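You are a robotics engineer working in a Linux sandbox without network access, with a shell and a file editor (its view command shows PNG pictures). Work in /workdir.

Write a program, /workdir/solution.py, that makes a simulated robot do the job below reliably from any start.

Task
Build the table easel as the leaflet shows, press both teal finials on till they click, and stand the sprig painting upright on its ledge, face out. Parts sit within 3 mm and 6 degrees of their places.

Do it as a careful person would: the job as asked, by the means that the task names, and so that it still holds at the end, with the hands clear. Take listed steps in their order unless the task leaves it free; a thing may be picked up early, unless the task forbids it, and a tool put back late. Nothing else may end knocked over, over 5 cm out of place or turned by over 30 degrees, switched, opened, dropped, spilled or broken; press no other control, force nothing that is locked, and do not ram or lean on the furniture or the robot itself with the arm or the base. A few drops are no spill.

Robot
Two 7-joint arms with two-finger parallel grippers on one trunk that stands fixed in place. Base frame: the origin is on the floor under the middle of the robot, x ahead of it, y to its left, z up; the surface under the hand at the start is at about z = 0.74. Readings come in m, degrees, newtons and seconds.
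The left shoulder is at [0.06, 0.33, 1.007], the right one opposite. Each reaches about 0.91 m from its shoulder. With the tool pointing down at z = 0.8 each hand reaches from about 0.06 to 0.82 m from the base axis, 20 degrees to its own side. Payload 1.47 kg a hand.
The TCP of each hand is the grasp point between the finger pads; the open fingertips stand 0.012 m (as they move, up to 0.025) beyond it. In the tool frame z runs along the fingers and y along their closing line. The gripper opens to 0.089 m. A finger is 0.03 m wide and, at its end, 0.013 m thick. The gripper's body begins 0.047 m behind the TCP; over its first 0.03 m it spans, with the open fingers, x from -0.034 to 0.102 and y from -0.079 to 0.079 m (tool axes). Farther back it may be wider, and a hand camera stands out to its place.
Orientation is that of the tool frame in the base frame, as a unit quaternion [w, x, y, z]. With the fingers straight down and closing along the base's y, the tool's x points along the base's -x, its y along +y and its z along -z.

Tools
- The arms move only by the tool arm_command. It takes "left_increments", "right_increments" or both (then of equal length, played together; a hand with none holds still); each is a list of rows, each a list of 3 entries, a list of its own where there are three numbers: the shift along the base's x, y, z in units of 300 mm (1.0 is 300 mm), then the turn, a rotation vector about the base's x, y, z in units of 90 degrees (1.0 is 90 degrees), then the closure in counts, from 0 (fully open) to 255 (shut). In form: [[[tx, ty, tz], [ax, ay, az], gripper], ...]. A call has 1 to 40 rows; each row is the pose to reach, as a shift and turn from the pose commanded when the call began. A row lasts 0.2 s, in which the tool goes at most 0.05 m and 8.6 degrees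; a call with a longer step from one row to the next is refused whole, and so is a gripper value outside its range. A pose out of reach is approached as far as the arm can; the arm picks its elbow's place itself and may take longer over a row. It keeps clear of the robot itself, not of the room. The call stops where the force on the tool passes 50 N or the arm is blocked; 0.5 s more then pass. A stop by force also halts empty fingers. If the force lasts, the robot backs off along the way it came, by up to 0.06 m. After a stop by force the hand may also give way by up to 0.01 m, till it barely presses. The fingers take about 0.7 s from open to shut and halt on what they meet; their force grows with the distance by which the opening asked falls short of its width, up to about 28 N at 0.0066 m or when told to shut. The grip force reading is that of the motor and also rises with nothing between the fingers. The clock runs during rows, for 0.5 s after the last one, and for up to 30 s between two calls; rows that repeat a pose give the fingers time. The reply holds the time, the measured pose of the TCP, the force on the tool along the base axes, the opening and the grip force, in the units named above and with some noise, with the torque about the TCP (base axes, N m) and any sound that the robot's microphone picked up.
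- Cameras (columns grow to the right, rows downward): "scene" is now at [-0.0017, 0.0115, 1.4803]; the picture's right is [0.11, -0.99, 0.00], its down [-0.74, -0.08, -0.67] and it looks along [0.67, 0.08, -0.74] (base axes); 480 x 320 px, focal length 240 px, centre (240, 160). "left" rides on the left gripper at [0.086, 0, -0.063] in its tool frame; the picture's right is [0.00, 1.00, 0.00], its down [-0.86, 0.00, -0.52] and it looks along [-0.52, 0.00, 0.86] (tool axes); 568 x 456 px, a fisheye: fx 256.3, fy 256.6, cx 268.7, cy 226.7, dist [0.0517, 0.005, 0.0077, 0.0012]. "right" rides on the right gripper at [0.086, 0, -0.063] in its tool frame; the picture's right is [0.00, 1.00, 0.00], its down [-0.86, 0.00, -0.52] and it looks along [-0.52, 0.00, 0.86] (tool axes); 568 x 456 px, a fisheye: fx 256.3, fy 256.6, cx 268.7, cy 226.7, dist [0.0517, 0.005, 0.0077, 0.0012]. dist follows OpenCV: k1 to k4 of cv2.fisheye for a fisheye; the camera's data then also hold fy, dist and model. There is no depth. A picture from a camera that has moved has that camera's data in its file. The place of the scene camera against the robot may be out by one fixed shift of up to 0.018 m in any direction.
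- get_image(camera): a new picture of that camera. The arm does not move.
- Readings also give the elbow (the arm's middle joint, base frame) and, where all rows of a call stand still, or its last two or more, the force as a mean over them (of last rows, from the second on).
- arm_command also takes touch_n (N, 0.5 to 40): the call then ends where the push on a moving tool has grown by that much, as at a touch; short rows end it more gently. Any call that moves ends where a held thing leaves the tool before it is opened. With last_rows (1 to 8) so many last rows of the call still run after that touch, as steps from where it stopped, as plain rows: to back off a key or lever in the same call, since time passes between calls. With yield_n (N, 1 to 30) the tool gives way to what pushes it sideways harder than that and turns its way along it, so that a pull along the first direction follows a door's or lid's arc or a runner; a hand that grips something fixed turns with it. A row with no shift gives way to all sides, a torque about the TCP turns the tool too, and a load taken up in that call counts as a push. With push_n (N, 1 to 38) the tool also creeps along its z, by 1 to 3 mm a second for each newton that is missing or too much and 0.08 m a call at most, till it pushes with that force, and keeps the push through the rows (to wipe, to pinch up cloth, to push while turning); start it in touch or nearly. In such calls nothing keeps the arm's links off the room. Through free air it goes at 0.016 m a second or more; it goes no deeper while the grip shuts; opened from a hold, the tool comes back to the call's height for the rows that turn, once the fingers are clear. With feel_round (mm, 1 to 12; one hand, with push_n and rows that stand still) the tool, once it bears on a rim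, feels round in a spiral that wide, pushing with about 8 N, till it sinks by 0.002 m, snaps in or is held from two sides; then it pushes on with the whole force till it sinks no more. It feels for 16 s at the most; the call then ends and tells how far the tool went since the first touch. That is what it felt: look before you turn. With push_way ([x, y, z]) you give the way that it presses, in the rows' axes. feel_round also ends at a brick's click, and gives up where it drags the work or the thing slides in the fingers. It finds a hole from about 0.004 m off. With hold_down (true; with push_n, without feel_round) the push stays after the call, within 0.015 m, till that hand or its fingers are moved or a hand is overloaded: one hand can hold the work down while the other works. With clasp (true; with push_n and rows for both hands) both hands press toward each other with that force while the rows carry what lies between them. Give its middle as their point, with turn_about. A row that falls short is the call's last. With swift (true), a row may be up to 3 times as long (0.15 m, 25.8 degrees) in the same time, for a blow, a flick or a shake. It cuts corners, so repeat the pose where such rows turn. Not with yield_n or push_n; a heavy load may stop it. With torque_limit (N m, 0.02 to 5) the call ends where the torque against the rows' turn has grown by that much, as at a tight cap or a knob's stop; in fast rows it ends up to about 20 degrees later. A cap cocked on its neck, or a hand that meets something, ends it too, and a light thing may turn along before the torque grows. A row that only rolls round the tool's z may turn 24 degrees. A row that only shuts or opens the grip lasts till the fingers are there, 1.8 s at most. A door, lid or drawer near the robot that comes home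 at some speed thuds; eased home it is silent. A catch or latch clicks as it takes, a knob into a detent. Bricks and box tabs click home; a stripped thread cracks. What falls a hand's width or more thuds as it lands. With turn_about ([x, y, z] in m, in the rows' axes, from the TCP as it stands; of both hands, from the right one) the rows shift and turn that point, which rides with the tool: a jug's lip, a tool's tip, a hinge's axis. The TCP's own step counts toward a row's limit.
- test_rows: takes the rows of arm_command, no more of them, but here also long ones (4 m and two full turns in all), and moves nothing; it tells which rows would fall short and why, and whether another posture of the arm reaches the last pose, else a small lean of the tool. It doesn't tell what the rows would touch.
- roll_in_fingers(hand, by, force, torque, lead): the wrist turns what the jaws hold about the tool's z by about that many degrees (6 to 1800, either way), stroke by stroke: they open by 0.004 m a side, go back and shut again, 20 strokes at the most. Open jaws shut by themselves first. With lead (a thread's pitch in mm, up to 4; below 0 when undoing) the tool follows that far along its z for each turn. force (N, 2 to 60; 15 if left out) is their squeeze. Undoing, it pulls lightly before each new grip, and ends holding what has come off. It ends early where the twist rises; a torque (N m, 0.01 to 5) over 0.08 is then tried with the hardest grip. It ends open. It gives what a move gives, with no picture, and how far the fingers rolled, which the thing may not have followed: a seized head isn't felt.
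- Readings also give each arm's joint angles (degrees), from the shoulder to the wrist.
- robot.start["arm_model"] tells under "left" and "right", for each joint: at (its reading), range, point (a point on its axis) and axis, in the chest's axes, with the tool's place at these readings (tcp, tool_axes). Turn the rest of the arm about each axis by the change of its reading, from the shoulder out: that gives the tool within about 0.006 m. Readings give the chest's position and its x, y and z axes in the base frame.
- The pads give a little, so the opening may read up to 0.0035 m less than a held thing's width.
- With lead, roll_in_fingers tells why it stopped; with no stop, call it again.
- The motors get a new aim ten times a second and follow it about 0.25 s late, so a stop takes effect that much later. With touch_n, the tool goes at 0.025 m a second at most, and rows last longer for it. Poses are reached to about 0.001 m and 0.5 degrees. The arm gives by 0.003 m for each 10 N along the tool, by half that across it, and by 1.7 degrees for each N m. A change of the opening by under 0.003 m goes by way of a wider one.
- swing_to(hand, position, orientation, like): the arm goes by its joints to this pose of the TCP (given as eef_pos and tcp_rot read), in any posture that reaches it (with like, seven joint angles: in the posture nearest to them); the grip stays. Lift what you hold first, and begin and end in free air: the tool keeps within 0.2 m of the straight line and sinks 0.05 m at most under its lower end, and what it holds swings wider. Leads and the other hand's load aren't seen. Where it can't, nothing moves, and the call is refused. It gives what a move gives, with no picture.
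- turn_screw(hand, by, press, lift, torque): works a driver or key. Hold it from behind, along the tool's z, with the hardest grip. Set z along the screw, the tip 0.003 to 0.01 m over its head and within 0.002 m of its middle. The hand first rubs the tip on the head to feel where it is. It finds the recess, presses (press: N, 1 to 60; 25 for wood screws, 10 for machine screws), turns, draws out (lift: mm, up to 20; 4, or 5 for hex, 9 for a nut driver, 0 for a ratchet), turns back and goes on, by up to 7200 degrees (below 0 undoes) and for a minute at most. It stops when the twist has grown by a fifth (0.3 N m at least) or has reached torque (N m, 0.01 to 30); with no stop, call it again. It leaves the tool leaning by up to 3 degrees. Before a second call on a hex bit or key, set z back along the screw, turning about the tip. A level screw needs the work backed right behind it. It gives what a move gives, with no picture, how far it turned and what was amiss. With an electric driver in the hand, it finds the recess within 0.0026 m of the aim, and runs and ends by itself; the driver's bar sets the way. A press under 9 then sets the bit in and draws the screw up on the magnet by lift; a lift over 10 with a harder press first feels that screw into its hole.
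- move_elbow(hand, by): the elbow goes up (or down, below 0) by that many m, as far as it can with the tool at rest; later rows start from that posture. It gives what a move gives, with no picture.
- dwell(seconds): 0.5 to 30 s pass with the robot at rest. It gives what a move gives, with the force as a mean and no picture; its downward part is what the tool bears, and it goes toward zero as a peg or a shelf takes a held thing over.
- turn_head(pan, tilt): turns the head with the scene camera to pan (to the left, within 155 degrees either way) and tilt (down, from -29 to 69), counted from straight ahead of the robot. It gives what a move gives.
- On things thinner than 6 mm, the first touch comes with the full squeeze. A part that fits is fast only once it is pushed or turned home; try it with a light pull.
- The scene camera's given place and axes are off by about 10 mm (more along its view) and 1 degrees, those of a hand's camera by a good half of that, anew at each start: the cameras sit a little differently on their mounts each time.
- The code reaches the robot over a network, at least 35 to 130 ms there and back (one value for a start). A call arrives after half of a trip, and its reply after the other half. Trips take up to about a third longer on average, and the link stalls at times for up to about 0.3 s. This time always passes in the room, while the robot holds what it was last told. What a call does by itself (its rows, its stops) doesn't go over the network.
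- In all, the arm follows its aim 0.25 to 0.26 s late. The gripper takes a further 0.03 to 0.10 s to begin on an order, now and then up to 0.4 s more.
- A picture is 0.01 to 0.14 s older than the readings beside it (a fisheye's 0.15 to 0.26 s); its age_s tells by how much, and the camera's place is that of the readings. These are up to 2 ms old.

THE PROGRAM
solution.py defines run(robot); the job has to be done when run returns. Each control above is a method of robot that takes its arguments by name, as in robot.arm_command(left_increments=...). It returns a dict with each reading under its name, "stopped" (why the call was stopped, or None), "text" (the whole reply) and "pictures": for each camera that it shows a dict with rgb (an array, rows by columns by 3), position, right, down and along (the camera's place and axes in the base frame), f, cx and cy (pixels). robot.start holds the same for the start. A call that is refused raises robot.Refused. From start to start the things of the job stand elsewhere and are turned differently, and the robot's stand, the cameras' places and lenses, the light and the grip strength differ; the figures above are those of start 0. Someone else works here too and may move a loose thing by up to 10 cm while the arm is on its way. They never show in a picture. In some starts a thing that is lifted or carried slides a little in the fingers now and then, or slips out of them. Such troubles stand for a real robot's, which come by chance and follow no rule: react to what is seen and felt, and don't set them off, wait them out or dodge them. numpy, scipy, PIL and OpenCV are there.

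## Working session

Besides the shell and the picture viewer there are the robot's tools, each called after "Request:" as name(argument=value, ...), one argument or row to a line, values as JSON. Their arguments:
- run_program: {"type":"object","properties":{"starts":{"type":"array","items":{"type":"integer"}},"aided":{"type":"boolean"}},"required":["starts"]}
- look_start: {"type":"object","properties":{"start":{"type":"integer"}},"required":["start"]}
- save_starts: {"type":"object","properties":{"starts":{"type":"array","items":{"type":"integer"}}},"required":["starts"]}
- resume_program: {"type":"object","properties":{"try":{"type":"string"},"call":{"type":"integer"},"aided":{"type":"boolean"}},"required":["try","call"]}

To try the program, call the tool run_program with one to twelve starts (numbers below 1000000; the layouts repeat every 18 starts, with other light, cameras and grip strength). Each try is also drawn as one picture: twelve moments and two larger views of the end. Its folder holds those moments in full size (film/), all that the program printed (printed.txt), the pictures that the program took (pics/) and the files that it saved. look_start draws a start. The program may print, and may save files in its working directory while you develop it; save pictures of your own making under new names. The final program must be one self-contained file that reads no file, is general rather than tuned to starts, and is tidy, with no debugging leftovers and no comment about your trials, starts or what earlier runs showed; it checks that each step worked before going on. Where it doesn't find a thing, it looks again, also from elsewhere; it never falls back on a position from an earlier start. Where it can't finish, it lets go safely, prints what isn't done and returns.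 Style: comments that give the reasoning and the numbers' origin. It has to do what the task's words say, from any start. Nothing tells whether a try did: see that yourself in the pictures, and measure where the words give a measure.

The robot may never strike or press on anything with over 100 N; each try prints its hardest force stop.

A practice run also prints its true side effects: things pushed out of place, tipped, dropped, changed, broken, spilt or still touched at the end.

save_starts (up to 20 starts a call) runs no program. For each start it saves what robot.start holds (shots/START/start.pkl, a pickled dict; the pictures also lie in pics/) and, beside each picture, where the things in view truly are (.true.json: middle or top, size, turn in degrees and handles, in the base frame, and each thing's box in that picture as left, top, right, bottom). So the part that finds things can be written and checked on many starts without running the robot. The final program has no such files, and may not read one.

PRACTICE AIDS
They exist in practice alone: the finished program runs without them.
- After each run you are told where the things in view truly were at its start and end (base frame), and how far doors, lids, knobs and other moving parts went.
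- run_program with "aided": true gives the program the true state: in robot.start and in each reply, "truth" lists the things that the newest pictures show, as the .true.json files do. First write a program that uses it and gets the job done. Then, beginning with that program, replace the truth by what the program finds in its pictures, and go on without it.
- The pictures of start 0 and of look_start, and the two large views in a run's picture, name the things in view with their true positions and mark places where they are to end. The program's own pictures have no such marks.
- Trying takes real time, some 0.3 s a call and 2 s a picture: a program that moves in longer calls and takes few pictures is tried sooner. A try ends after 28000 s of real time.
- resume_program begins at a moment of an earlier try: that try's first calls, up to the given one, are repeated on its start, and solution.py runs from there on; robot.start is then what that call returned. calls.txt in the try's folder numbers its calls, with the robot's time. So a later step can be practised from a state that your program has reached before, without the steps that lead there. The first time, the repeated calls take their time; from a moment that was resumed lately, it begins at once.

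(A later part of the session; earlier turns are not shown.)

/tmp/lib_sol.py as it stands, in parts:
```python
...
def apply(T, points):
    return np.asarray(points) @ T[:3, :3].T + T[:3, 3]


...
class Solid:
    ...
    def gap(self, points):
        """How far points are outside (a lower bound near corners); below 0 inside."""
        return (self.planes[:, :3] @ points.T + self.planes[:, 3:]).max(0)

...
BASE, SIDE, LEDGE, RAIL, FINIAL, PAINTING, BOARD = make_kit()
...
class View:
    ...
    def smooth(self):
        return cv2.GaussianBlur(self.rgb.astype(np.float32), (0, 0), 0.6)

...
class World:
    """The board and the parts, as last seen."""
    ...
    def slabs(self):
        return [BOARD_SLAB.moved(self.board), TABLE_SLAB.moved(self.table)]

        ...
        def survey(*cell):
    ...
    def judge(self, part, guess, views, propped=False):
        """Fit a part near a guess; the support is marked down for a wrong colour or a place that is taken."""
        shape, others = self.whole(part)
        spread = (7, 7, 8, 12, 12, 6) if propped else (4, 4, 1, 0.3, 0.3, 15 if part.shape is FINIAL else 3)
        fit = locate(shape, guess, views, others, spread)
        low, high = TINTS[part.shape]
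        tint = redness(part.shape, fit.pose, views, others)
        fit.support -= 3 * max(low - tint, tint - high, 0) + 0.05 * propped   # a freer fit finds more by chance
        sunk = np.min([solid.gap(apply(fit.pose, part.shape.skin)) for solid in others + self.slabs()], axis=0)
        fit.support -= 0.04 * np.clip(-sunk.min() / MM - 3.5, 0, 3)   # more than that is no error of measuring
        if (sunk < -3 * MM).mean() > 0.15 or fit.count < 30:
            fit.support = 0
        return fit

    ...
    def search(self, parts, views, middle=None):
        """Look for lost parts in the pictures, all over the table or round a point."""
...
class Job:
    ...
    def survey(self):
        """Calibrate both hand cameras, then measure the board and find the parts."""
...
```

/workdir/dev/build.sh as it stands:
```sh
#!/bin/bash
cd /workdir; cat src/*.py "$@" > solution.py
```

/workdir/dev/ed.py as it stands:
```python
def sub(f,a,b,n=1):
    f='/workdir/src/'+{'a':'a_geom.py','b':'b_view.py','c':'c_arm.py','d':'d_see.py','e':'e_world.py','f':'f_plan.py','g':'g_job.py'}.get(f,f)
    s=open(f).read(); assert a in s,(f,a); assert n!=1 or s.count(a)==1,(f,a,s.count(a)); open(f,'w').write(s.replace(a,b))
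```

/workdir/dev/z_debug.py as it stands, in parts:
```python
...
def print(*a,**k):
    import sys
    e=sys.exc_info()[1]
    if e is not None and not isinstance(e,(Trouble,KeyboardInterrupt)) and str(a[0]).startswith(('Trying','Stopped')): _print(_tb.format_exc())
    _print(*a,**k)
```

```bash
cd /workdir && sed -n 36,110p runs/052_start120/calls.txt | tr '\n' ';'; echo; ls runs/052_start120/pics/*.png | xargs -n1 basename | tr '\n' ' '; cat dev/mont.py; cat src/c_arm.py
```

```text
36 91.7 s arm_command;37 92.2 s get_image;38 123.7 s arm_command;39 127.8 s arm_command;40 129.0 s swing_to;41 132.2 s arm_command;42 132.7 s get_image;43 134.1 s arm_command;44 138.2 s arm_command;45 138.7 s get_image;46 140.6 s arm_command;47 142.8 s arm_command;48 145.9 s arm_command;49 146.3 s get_image;50 149.0 s arm_command;51 149.5 s get_image;52 151.6 s arm_command;53 154.3 s arm_command;54 154.7 s get_image;55 157.4 s arm_command;56 159.8 s arm_command;57 160.2 s get_image;58 163.5 s arm_command;59 167.5 s arm_command;60 171.2 s arm_command;61 171.7 s get_image;62 173.1 s arm_command;63 177.3 s arm_command;64 177.8 s get_image;65 179.7 s arm_command;66 181.9 s arm_command;67 185.0 s arm_command;68 185.4 s get_image;69 186.6 s get_image;70 189.5 s arm_command;71 193.1 s arm_command;72 195.5 s arm_command;73 196.8 s arm_command;74 198.6 s arm_command;75 203.1 s arm_command;76 204.7 s arm_command;77 205.2 s get_image;78 213.8 s arm_command;79 214.3 s get_image;80 221.6 s arm_command;81 225.2 s swing_to;82 230.3 s arm_command;83 230.8 s get_image;84 239.8 s arm_command;85 240.2 s get_image;86 248.8 s arm_command;87 249.2 s get_image;88 254.5 s arm_command;89 254.9 s get_image;90 275.4 s arm_command;91 275.9 s get_image;92 284.4 s arm_command;93 284.9 s get_image;94 288.6 s arm_command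;95 292.2 s arm_command;96 292.6 s get_image;97 294.3 s arm_command;98 297.7 s arm_command;99 298.1 s get_image;100 299.6 s arm_command;101 300.9 s arm_command;102 303.1 s arm_command;103 307.4 s arm_command;104 307.8 s get_image;105 310.4 s arm_command;106 310.8 s get_image;107 312.9 s arm_command;108 315.6 s arm_command;109 317.2 s arm_command;110 319.2 s arm_command;
000_left.png 000_right.png 000_scene.png 009_scene.png 011_left.png 014_left.png 017_left.png 019_left.png 022_left.png 024_left.png 027_left.png 031_right.png 034_right.png 038_right.png 040_right.png 043_right.png 045_right.png 048_right.png 055_left.png 058_left.png 063_left.png 066_left.png 069_left.png 073_left.png 078_right.png 082_right.png 086_right.png 087_right.png 097_right.png 099_right.png 105_right.png 107_right.png 110_right.png 112_right.png 115_right.png 117_right.png 121_right.png 124_right.png 129_right.png 132_right.png 137_right.png 143_left.png 146_left.png 152_left.png 154_left.png 159_left.png 165_right.png 168_right.png 173_right.png 175_right.png 179_right.png 184_left.png 189_right.png 192_right.png 199_right.png 202_right.png 208_right.png 213_left.png 215_left.png 219_left.png 222_left.png 224_left.png 227_left.png 231_left.png 236_left.png 238_left.png 248_left.png 252_right.png 255_right.png 261_right.png 263_right.png 270_right.png 273_right.png 276_right.png 278_right.png import sys
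from PIL import Image, ImageDraw
# usage: mont.py out cols scale rot files...
out,cols,sc,rot=sys.argv[1],int(sys.argv[2]),float(sys.argv[3]),int(sys.argv[4])
ims=[]
for f in sys.argv[5:]:
    crop=None
    if ':' in f: f,c=f.split(':'); crop=tuple(map(int,c.split(',')))
    im=Image.open(f).convert('RGB')
    if crop: im=im.crop(crop)
    if rot: im=im.rotate(rot)
    im=im.resize((int(im.width*sc),int(im.height*sc)),Image.LANCZOS)
    ImageDraw.Draw(im).text((3,3),f.split('/')[-1],fill=(255,255,0))
    ims.append(im)
w=max(i.width for i in ims);h=max(i.height for i in ims)
M=Image.new('RGB',(w*cols,h*((len(ims)+cols-1)//cols)))
for i,im in enumerate(ims): M.paste(im,((i%cols)*w,(i//cols)*h))
M.save(out)
# ---------------------------------------------------------------- arms

FINGERS_DOWN = pose(np.diag([1.0, -1.0, -1.0]))   # camera on the far side: the wrist's last joint is mid-range


class Bump(Trouble):
    """A hand has met something hard at speed; that is not to happen again and again."""
    patience = 2


class NoWay(Trouble):
    """No clear way to a pose was found; the arm has not moved."""


class Slip(Trouble):
    """A part has slipped out of the fingers; that comes by chance, so another try is as good as the first."""
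    patience = 12


class Chain:
    """An arm's kinematics from the model in robot.start; angles in radians."""

    def __init__(self, model, chest):
        self.zero = np.radians(model["at"])
        self.low, self.high = np.radians(model["range"]).T
        self.low[4], self.high[4] = np.radians([-115, 115])   # farther round, the wrist has flipped and can't get back
        self.points, self.axes = apply(chest, model["point"]), unit(np.array(model["axis"])) @ chest[:3, :3].T
        self.tool = chest @ pose(Rotation.from_matrix(np.transpose(model["tool_axes"])).as_matrix(), model["tcp"])
        self.shoulder = self.points[0]
        # Places to work at keep this far from the joints' ends, for the robot picks its elbow a little
        # differently and a straightened arm gets stuck. Ways between them may use up a third of that.
        self.margins = np.radians([[10, 10, 10, 42, 10, 10, 24], [10, 10, 10, 6, 10, 10, 24]])

    def forward(self, q):
        """The tool's pose, and a point on and the direction of each joint's axis."""
        R, t, points, axes = np.eye(3), np.zeros(3), np.empty((7, 3)), np.empty((7, 3))
        for i, rotation in enumerate((q - self.zero)[:, None] * self.axes):
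            points[i], axes[i] = R @ self.points[i] + t, R @ self.axes[i]
            R = R @ cv2.Rodrigues(rotation)[0]
            t = points[i] - R @ self.points[i]
        return pose(R, t) @ self.tool, points, axes

    def solve(self, T, q, rounds=12, strict=True):
        """Joint angles near q for the pose T, with the elbow kept up; None if there are none."""
        weight, margins = np.array([1, 1, 1, 0.3, 0.3, 0.3]), self.margins * (1 if strict else 0.67)
        for count in range(rounds):
            tool, points, axes = self.forward(q)
            error = np.append(T[:3, 3] - tool[:3, 3], np.radians(rotation_between(tool, T))) * weight
            if count and np.linalg.norm(error) < 0.001:
                return q
            jacobian = np.vstack([np.cross(axes, tool[:3, 3] - points).T, axes.T]) * weight[:, None]
            back = jacobian.T @ np.linalg.inv(jacobian @ jacobian.T + 1e-4 * np.eye(6))
            change = back @ error
            if count < rounds / 2:
                change -= (np.eye(7) - back @ jacobian)[:, 2] * 0.3 * q[2]
            q = np.clip(q + change * min(1, 0.4 / (np.abs(change).max() + 1e-9)),
                        self.low + margins[0], self.high - margins[1])
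        return None

    def roll(self, T):
        """How far the tool is turned from the direction in which the arm reaches out to it."""
        x, y, _ = T[:3, 3] - self.shoulder
        yaw = np.arctan2(T[1, 0] + T[0, 1], T[0, 0] - T[1, 1])
        return (np.arctan2(y, x) - yaw + np.pi) % (2 * np.pi) - np.pi

    def near(self, T):
        """A quick test that rules out poses far out of reach: the wrist lies some 0.24 m behind the TCP."""
        return np.linalg.norm(apply(T, (0, 0, -0.24)) - self.shoulder) < 0.73

    def natural(self, T, strict=True):
        """The plain elbow-up posture for a pose, or None."""
        x, y, _ = T[:3, 3] - self.shoulder
        mirror = np.sign(self.axes[0, 2])   # the left arm's odd joints count backwards
        guess = np.array([np.arctan2(y, x) * mirror, 0.1, 0, 1.8, 0, 1.3, self.roll(T) * mirror])
        return self.solve(T, guess, 24, strict) if self.near(T) else None

    def within_reach(self, T):
        """The pose, drawn in toward the shoulder as far as need be; None if 0.2 m won't do."""
        inward = unit((self.shoulder - T[:3, 3]) * (1, 1, 0))
        return next((P for P in (shift(inward * d) @ T for d in np.arange(0, 0.21, 0.02))
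                     if self.natural(P) is not None), None)

    def halfway(self, A, B):
        """The pose between two, turned the way round that the wrist can go."""
        T = pose(turn(rotation_between(A, B), 0.5)[:3, :3] @ A[:3, :3], (A[:3, 3] + B[:3, 3]) / 2)
        if abs(self.roll(T) - (self.roll(A) + self.roll(B)) / 2) > np.pi / 2:
            T = T @ turn(Z, 180)
        return T

    def wrist_room(self, q, solids):
        """How far the wrist and the forearm, as balls of 55 mm radius, are from solids and from the robot's body."""
        _, points, axes = self.forward(q)
        wrist = np.linspace(points[6] + axes[6] * ((points[5] - points[6]) @ axes[6]), points[5], 3)
        # By test_rows, the wrist must stay 0.06 m before the shoulders and 0.24 m from the other one.
        chest = (wrist - self.shoulder)[:, 0].min() - 0.06
        other_arm = np.linalg.norm(wrist - self.shoulder * (1, -1, 1), axis=1).min() - 0.24
        balls = np.vstack([wrist, np.linspace(points[5], points[3], 6)[1:]])
        return min(clearance(balls, solids, 0.08) - 0.055, chest, other_arm)


class Arm:
    """One arm: its readings, the pose it was last told, and its basic moves."""

    def __init__(self, robot, readings, name):
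        self.robot, self.readings, self.name = robot, readings, name
        self.sign = 1 if name == "left" else -1
        chest = pose(np.transpose(readings["chest axes"]), readings["chest position"])
        self.chain = Chain(robot.start["arm_model"][name], chest)
        self.aim, self.closure = self.tool, 0
        self.mount = None   # the camera's pose in the tool frame, once calibrated
        self.heard = ""
        self.strained = False   # whether it has fallen short of a pose since it last took the plain posture
        self.rest = level((0.33, 0.52 * self.sign, 1.1), 30 * self.sign) @ FINGERS_DOWN

    def reading(self, key):
        return np.array(self.readings[f"{self.name}_{key}"], float)

    @property
    def tool(self):
        return pose(Rotation.from_quat(np.roll(self.reading("tcp_rot"), -1)).as_matrix(), self.reading("eef_pos"))

    @property
    def opening(self):
        return float(self.reading("width"))

    @property
    def joints(self):
        return np.radians(self.reading("joint angles"))

    def twist(self):
        """By how much the farthest joint is off the plain posture."""
        plain = self.chain.natural(self.tool, strict=False)
        return 180 if plain is None else np.degrees(np.abs(self.joints - plain).max())

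    def call(self, control, **arguments):
        try:
            reply = getattr(self.robot, control)(**arguments)
        except self.robot.Refused as refusal:
            raise Trouble(f"the robot refused: {refusal}") from None
        self.readings.update(reply)
        self.heard += " ".join(line for line in reply["text"].splitlines() if line.startswith("heard"))
        return reply

    def play(self, poses, **options):
        """Go through poses, one a row. Returns why the arm stopped early, or None."""
        for first in range(0, len(poses), 40):
            part = poses[first:first + 40]
            rows = [[((T[:3, 3] - self.aim[:3, 3]) / 0.3).tolist(), (rotation_between(self.aim, T) / 90).tolist(),
                     self.closure] for T in part]
            reply = self.call("arm_command", **{self.name + "_increments": rows}, **options)
            why = reply["stopped"] or ("out of reach" if "out of reach" in reply["text"] else None)
            if not why:
                self.aim = part[-1]
                continue
            self.aim, self.strained = self.tool, self.strained or why == "out of reach"
            if "row's line" in reply["text"]:   # after a touch the aim stays on the way, beside the tool
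                way = along([part[0]] + part, 0.2 * MM, 0.5)
                self.aim = min(way, key=lambda T: distance(T, self.aim))
            return why
        return None

    def move(self, *poses, step=0.04, **options):
        """Go straight from pose to pose; the last row is repeated so that the arm is at rest afterwards."""
        rows = along([self.aim, *poses], step, np.clip(step * 250, 2, 7.5))
        return self.play(rows + rows[-1:], **options)

    def mishap(self, why):
        if why == "out of reach":
            return Trouble(f"the {self.name} arm fell short of a pose")
        return Slip("the part slipped out") if "left the tool" in why else Bump("a hand ran into something")

    def travel(self, *poses, step=0.04):
        far = distance(self.aim, poses[-1]) > 0.06
        why = self.move(*poses, step=step)
        if why:
            raise self.mishap(why)
        if far:   # rows count from the robot's own aim, which a stop leaves a little unknown: learn it back
            self.aim = shift(0.3 * (self.tool[:3, 3] - self.aim[:3, 3])) @ self.aim

    def feel(self, target, force, step=2 * MM):
        """Go slowly to a pose; True if something was touched on the way."""
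        why = self.move(target, step=step, touch_n=force)
        if why and "as much as was asked" not in why:
            raise self.mishap(why)
        return bool(why)

    def creep(self, target):
        """A short move close to things, on which nothing should be met."""
        if self.feel(target, 6, step=5 * MM):
            raise Trouble(f"the {self.name} hand met something")

    def settle(self, target, within, point=(0, 0, 0)):
        """Bring a point of the tool closely to its place: the joints stick by about 1 mm, the readings show it."""
        for _ in range(4):
            error = apply(target, point) - apply(self.tool, point)
            twist = rotation_between(self.tool, target)
            if np.linalg.norm(error * (1, 1, 0.4)) < within and np.linalg.norm(twist) < 0.5:
                return
            aim = pose(turn(twist, 0.7 * (np.linalg.norm(twist) > 0.25))[:3, :3] @ self.aim[:3, :3])
            aim[:3, 3] = apply(self.aim, point) + 0.7 * error - apply(aim, point)
            self.travel(aim, step=0.01)

    def grip(self, opening):
        closure = int(np.clip(round(255 * (1 - opening / FULL_OPENING)), 0, 255))
        if closure != self.closure:
            self.closure = closure
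            self.play([self.aim] * 3)

    def swing(self, T):
        """Take the plain posture at a pose in free air."""
        q = self.chain.natural(T)
        self.call("swing_to", hand=self.name, position=T[:3, 3].tolist(), like=np.degrees(q).tolist(),
                  orientation=np.roll(Rotation.from_matrix(T[:3, :3]).as_quat(), 1).tolist())
        self.aim, self.strained = self.tool, False

    def look(self):
        time.sleep(0.4)   # a picture is a quarter second old: the arm must have been at rest by then
        picture = self.call("get_image", camera=self.name)["pictures"][self.name]
        return View(picture, self.tool, self.opening, self.mount)
```

View /workdir/runs/052_start120/film.png

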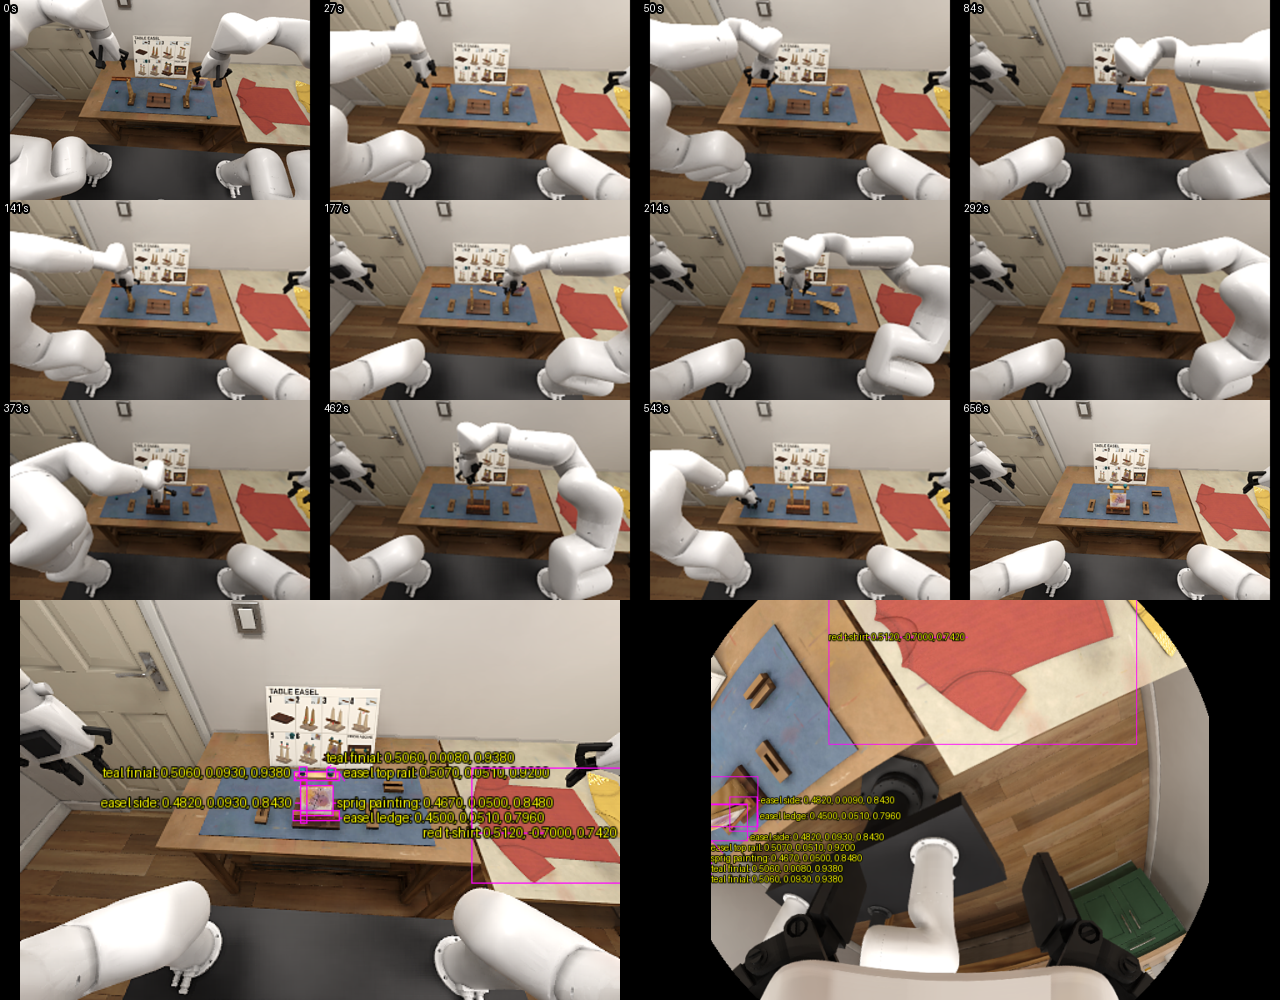

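```bash
cd /workdir && P=runs/052_start120/pics; python3 dev/mont.py /tmp/m.png 3 1 0 $P/078_right.png $P/082_right.png $P/086_right.png $P/087_right.png $P/063_left.png $P/066_left.png; sed -n 1,140p src/f_plan.py
```

```text
# ---------------------------------------------------------------- grasps and ways

class Grasp:
    """The tool's pose in a part's frame, the width that it holds, and a cost for a less sure hold."""

    def __init__(self, T, width, cost):
        self.pose, self.width, self.cost = T, width, cost
        self.kind = tuple(np.abs(T[:3, 3]).round(3))   # the same for its mirror images


def pinches(point, axis, down, width, below, leans, cost=0.0, offset=8):
    """Grasps that close along axis on a point, leaning about that axis from the direction down.

    The pads' lowest corner comes to lie below the point by below; a leaning pad takes the point
    toward that corner by up to offset. Sizes in mm; a pad is 30 wide.
    """
    grasps = []
    for lean in leans:
        aside, angle = offset * np.clip(lean / 30, -1, 1), np.radians(lean)
        depth = (below - 15 * abs(np.sin(angle)) + aside * np.sin(angle)) / np.cos(angle)
        T = shift(np.array(point) * MM) @ turn(axis, lean) @ pose(np.transpose([np.cross(axis, down), axis, down]))
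        T = T @ shift(aside * MM, 0, depth * MM - tip_reach(width * MM))
        grasps += [Grasp(T @ turn(Z, half), width * MM, cost + abs(lean) / 60) for half in (0, 180)]
    return grasps


LEANS = (0, 12, -12, 24, -24, 36, -36)
STEEP = LEANS + (48, -48, 58, -58)
DEPTHS = ((5, 0), (-0.5, 3))   # tips 2.5 mm over the ground, or, less sure, high enough to stand over the board's edge
LIFT = 0.03   # a part is first lifted straight up by this much: out of its block, or off what it lies on
SHOVE_GAP = 6 * MM   # fingers that are to push a part come down this far beside it
SHOVE_LEANS = sorted(itertools.product((0, 22, -22, 45, -45), repeat=2), key=lambda pair: np.hypot(*pair))[:-4]
FINIAL_BULGE = (0, 0, 15.5)

# Grasps that are firm enough to build a part in.
GRASPS = {
    # On the long peg's axis, deep enough to hold the plate and leave the peg clear of the palm.
    # Lying flat, it is taken across its flanks, square to the line that halves their taper, by a hand that
    # leans toward the top: leaning as far the other way then stands it up.
    SIDE: (pinches((24, 0, 135), Y, -Z, 12, 22, LEANS[:5])
           + [grasp for face in (1, -1) for z, cost in ((100, 2), (75, 2), (50, 2.3), (125, 3))
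              for grasp in pinches((19.4 + 0.093 * (z - 100), 0, z), apply(turn(Y, 5.2), X), -face * Y,
                                   44 - 0.335 * (z - 100), 3.5, face * np.array([0, 30, 38, 45, 52, 60]), cost)]),
    # In the middle, where the hand passes between the sides, or at an end, outside them.
    LEDGE: [grasp for y in (0, 64, -64) for below, cost in DEPTHS
            for grasp in pinches((-3.5, y, 7.5), X, -Z, 27, below, LEANS, cost + abs(y) / 32)],
    RAIL: [grasp for y in (0, 24, -24, 48, -48) for below, cost in DEPTHS
           for grasp in pinches((0, y, 7.5), X, -Z, 24, below, LEANS, cost + abs(y) / 30)],
    FINIAL: pinches(FINIAL_BULGE, Y, -Z, 23, 10, LEANS) + pinches(FINIAL_BULGE, Y, -Z, 23, 7.5, LEANS[:5], 1),
    # By the top edge only, so that the rear finger stays under the rail.
    PAINTING: pinches((0, 0, 95), X, -Z, 12, 11, LEANS[:3])}

# Grasps that only serve to lay a part down another way or elsewhere. A bar on its flank or its back is held
# by its upper half, so that it touches down before the leaning fingers do.
ON_FLANK, ON_CROWN = (-rest[2, :3] for rest in RESTS[FINIAL][1:3])   # down, as a finial has it that lies so
ASKEW = turn(Y, 6)[:3, :3]   # an overturned ledge lies aslant: pads quite flush with it would meet the ground
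MAKESHIFTS = {
    # On one of its edges, or leaning on something: by the plate, from all round.
    SIDE: [grasp for x, z, leans in ((24, 135, (36, 48, 60, 75, 90, 110, -36, -48, -60, -75, -90, -110)),
                                     (4, 70, (-30, -45, -60, -75, -90, -110, -130)),
                                     (30, 70, (30, 45, 60, 75, 90, 110, 130)))
           for lean in leans for grasp in pinches((x, 0, z), Y, apply(turn(Y, lean), -Z), 12, 12, [0])],
    # By any edge; near a corner, a hand that leans first one way and then the other turns it by a quarter.
    PAINTING: [Grasp(flip @ grasp.pose, grasp.width, grasp.cost) for flip in FLIPS[::2]
               for y, leans in ((0, (0, 25, -25, 45, -45)), (30, (0, -25, -45)), (-30, (0, 25, 45)))
               for grasp in pinches((0.5, y, 95), X, -Z, 12, 24, leans, abs(y) / 60)],
    LEDGE: [grasp for y in (0, 32, -32, 60, -60)
            for x, z, axis, down, width in ((-3.5, 32 / 3, X, -Z, 27), (-11, 10.5, Z, X, 21), (4, 6, Z, -X, 12),
                                            (-3.5, -0.5, ASKEW @ X, ASKEW @ Z, 27.5))
            for grasp in pinches((x, y, z), axis, down, width, 6, LEANS, abs(y) / 30)],
    RAIL: [grasp for y in (0, 24, -24, 48, -48) for grasp in pinches((-7, y, 6), Z, X, 12, 6, LEANS, abs(y) / 30)],
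    # From lying to upright the hand leans both ways, so first one corner of the pads and then the other
    # is the lowest: the offsets share the room under the bulge between them.
    FINIAL: (pinches(FINIAL_BULGE, Y, ON_FLANK, 23, 9.5, STEEP) + pinches(FINIAL_BULGE, Y, ON_CROWN, 23, 8, STEEP, 0, 9)
             + pinches(FINIAL_BULGE, Y, Z, 23, 5.5, STEEP, 1, 11) + pinches(FINIAL_BULGE, Y, -Z, 23, 10, STEEP[7:])
             + [grasp for down in (ON_FLANK, -Z)   # with the pads' very corner: that clears the ledge's lip
                for grasp in pinches(FINIAL_BULGE, Y, down, 23, 4.5, STEEP[:1] + STEEP[3:], 2, 11.8)]
             + pinches((0, 0, 11.5), Z, X, 23, 3.5, (0, 15, -15, 30, -30, 45, -45), 1)   # by its two ends
             + [grasp for lean, offset in ((25, -0.6), (32, 1.2), (40, 3), (48, 4.9), (55, 6.5))
                for grasp in pinches(FINIAL_BULGE, Y, ON_FLANK, 23, 10.2, [lean], 0, offset)])}


class Hold:
    """A grasp on a part at one place: the part's pose and the tool's, the opening to come and go with, the cost."""

    def __init__(self, arm, grasp, part_pose, opening=0.0, back=0.0, cost=np.inf):
        self.arm, self.grasp, self.part_pose = arm, grasp, part_pose
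        self.opening, self.back, self.cost = opening, back, cost
        self.lead_in = [np.eye(4)]   # shifts from the tool's pose by which the open fingers get there

    @property
    def tool(self):
        return self.part_pose @ self.grasp.pose

    @property
    def entry(self):
        return self.lead_in[0] @ self.tool

    @property
    def outside(self):
        return self.entry @ shift(0, 0, -self.back)


class Spot:
    """A part at a pose, and how each grasp of each arm would do there."""
    STEEPEST = 62   # degrees of lean beyond which the wrist comes too near the table

    def __init__(self, world, part, T, rise=LIFT, strict=True):
        """Plans are strict, to leave room and reach for a slide in the fingers; a grasp already made is not."""
        self.shape, self.pose, self.rise, self.strict, self.known = part.shape, T, rise, strict, {}
        self.solids, self.slabs, self.failures = world.solids(part), world.slabs(), part.failures

    def poses(self, grasp):
        return [self.pose @ S for S in SYMMETRIES[self.shape]]

    def ways(self, arm, grasp):
        """The like ways round to take a grasp, cheapest first: the tool upright and the wrist mid-range."""
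        if (arm, grasp) not in self.known:
            ways = []
            for T in self.poses(grasp):
                tool = T @ grasp.pose
                lean = 180 - tilt(tool)
                if lean < self.STEEPEST:
                    ways.append([lean / 25 + (arm.chain.roll(tool) / 2.6) ** 4, T, None])
            self.known[arm, grasp] = sorted(ways, key=lambda way: way[0])
        return self.known[arm, grasp]

    def least(self, arm, grasp):
        return min([way[0] for way in self.ways(arm, grasp)], default=np.inf)

    def best(self, arm, grasp):
        best = Hold(arm, grasp, self.pose)
        for way in self.ways(arm, grasp):
            if way[0] < best.cost:
                way[2] = way[2] or self.test(arm, grasp, way[1], way[0])
                best = min(best, way[2], key=lambda hold: hold.cost)
        return best

    def usable(self, options, most=None):
        """Those of the options (arm, grasp) that can be taken here."""
```

View /tmp/m.png

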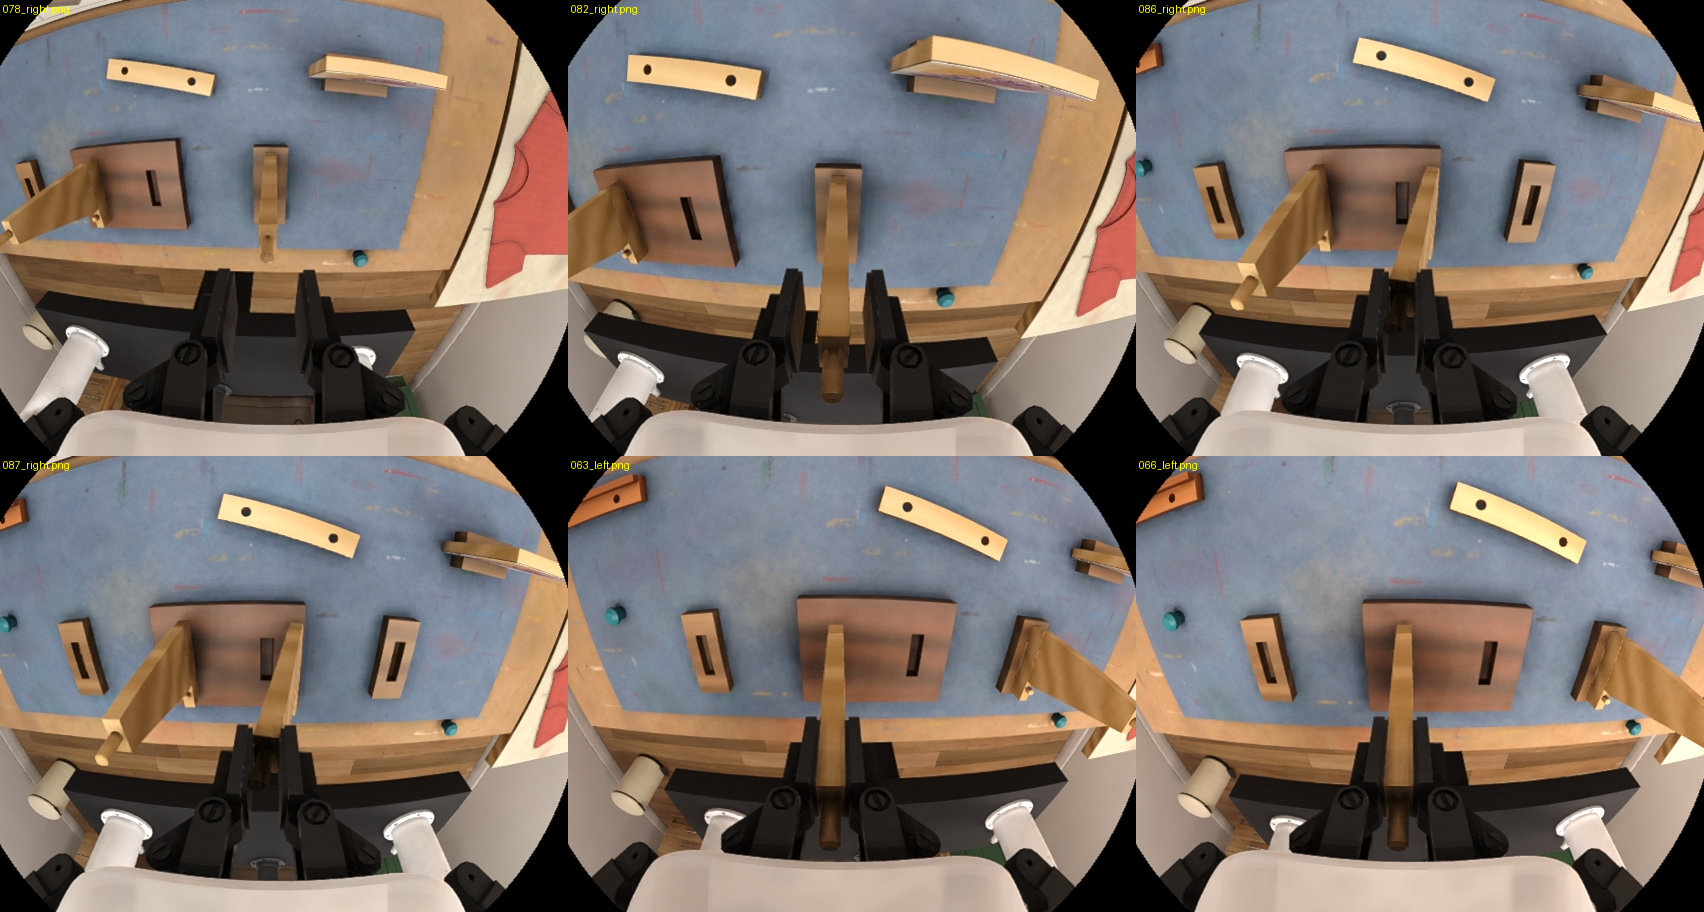

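```bash
cd /workdir && cat dev/ed.py && python3 - <<'EOF'
import sys; sys.path.insert(0,'dev')
from ed import *
sub('e','''        sunk = np.min([solid.gap(apply(fit.pose, part.shape.skin)) for solid in others + self.slabs()], axis=0)
''','''        skin = part.shape.skin
        if part.shape is SIDE:   # its tab may be in a slot, and the solids have no slots
            skin = skin[skin[:, 2] >= 0]
        sunk = np.min([solid.gap(apply(fit.pose, skin)) for solid in others + self.slabs()], axis=0)
''')
EOF
cat > /tmp/rp2.py <<'EOF'
import sys; sys.path.insert(0,'/workdir/dev')
from replay import *
import lib_sol
for run in sys.argv[1:]:
    try:
        w,views,mounts=survey(run,log=lambda *a:None)
    except Exception as e:
        print(run,'ERR',e); continue
    best={}
    j=World.judge
    def judge(self,part,*a,**k):
        f=j(self,part,*a,**k); best.setdefault(id(part),[]).append(f.support); return f
    World.judge=judge
    w.search(w.parts,views)
    World.judge=j
    sharp=[np.median([np.percentile(np.abs(cv2.Laplacian(v.smooth.mean(2),-1))[v.open_view>0],99)/v.smooth.mean() for v in vs]) for vs in (views[:7],views[7:])]
    print(run,np.round(sharp,3),' '.join(f"{p.name}={max(best.get(id(p),[0])):.2f}{'' if p.pose is not None else '(LOST)'}" for p in w.parts),flush=True)
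    pickle.dump((w.board,mounts,[p.pose for p in w.parts]),open(f'/tmp/sv_{run}.pkl','wb'))
EOF
cd dev; export OMP_NUM_THREADS=1 OPENBLAS_NUM_THREADS=1; (python3 /tmp/rp2.py 052_start12{3,0,1,2,4,5} > /tmp/a.txt 2>&1 &) ; python3 /tmp/rp2.py 052_start12{6,7,8,9} 052_start13{0,1} > /tmp/b.txt 2>&1; sleep 15; cat /tmp/a.txt /tmp/b.txt
```

```text
def sub(f,a,b,n=1):
    f='/workdir/src/'+{'a':'a_geom.py','b':'b_view.py','c':'c_arm.py','d':'d_see.py','e':'e_world.py','f':'f_plan.py','g':'g_job.py'}.get(f,f)
    s=open(f).read(); assert a in s,(f,a); assert n!=1 or s.count(a)==1,(f,a,s.count(a)); open(f,'w').write(s.replace(a,b))
052_start123 [0.19 0.33] base=0.76 side=0.66 side=0.77 painting=0.72 rail=0.67 ledge=0.75 finial=0.81 finial=0.83
052_start120 [0.34 0.34] base=0.78 side=0.74 side=0.74 painting=0.81 rail=0.69 ledge=0.80 finial=0.83 finial=0.90
052_start121 [0.22 0.29] base=0.74 side=0.70 side=0.72 painting=0.78 rail=0.85 ledge=0.83 finial=0.79 finial=0.84
052_start122 [0.29 0.41] base=0.78 side=0.73 side=0.75 painting=0.80 rail=0.77 ledge=0.80 finial=0.89 finial=0.82
052_start124 [0.47 0.31] base=0.75 side=0.75 side=0.76 painting=0.79 rail=0.68 ledge=0.88 finial=0.87 finial=0.85
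052_start125 [0.44 0.3 ] base=0.75 side=0.78 side=0.68 painting=0.81 rail=0.75 ledge=0.86 finial=0.84 finial=0.85
052_start126 [0.2  0.34] base=0.73 side=0.68 side=0.74 painting=0.82 rail=0.81 ledge=0.80 finial=0.80 finial=0.80
052_start127 [0.27 0.4 ] base=0.76 side=0.70 side=0.77 painting=0.82 rail=0.73 ledge=0.79 finial=0.85 finial=0.83
052_start128 [0.18 0.32] base=0.79 side=0.67 side=0.73 painting=0.78 rail=0.78 ledge=0.76 finial=0.84 finial=0.88
052_start129 [0.17 0.18] base=0.77 side=0.68 side=0.63 painting=0.75 rail=0.78 ledge=0.68 finial=0.80 finial=0.78
052_start130 [0.29 0.23] base=0.66 side=0.75 side=0.71 painting=0.79 rail=0.81 ledge=0.69 finial=0.83 finial=0.86
052_start131 [0.27 0.35] base=0.77 side=0.75 side=0.78 painting=0.71 rail=0.81 ledge=0.82 finial=0.86 finial=0.91
```

```bash
cd /workdir && dev/build.sh && awk 'length>120' solution.py | wc -l && python3 -c "import ast;ast.parse(open('solution.py').read());print('ok')" && diff /tmp/fallback_052.py solution.py
```

```text
0
ok
1424c1424,1427
<         sunk = np.min([solid.gap(apply(fit.pose, part.shape.skin)) for solid in others + self.slabs()], axis=0)
---
>         skin = part.shape.skin
>         if part.shape is SIDE:   # its tab may be in a slot, and the solids have no slots
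>             skin = skin[skin[:, 2] >= 0]
>         sunk = np.min([solid.gap(apply(fit.pose, skin)) for solid in others + self.slabs()], axis=0)
```

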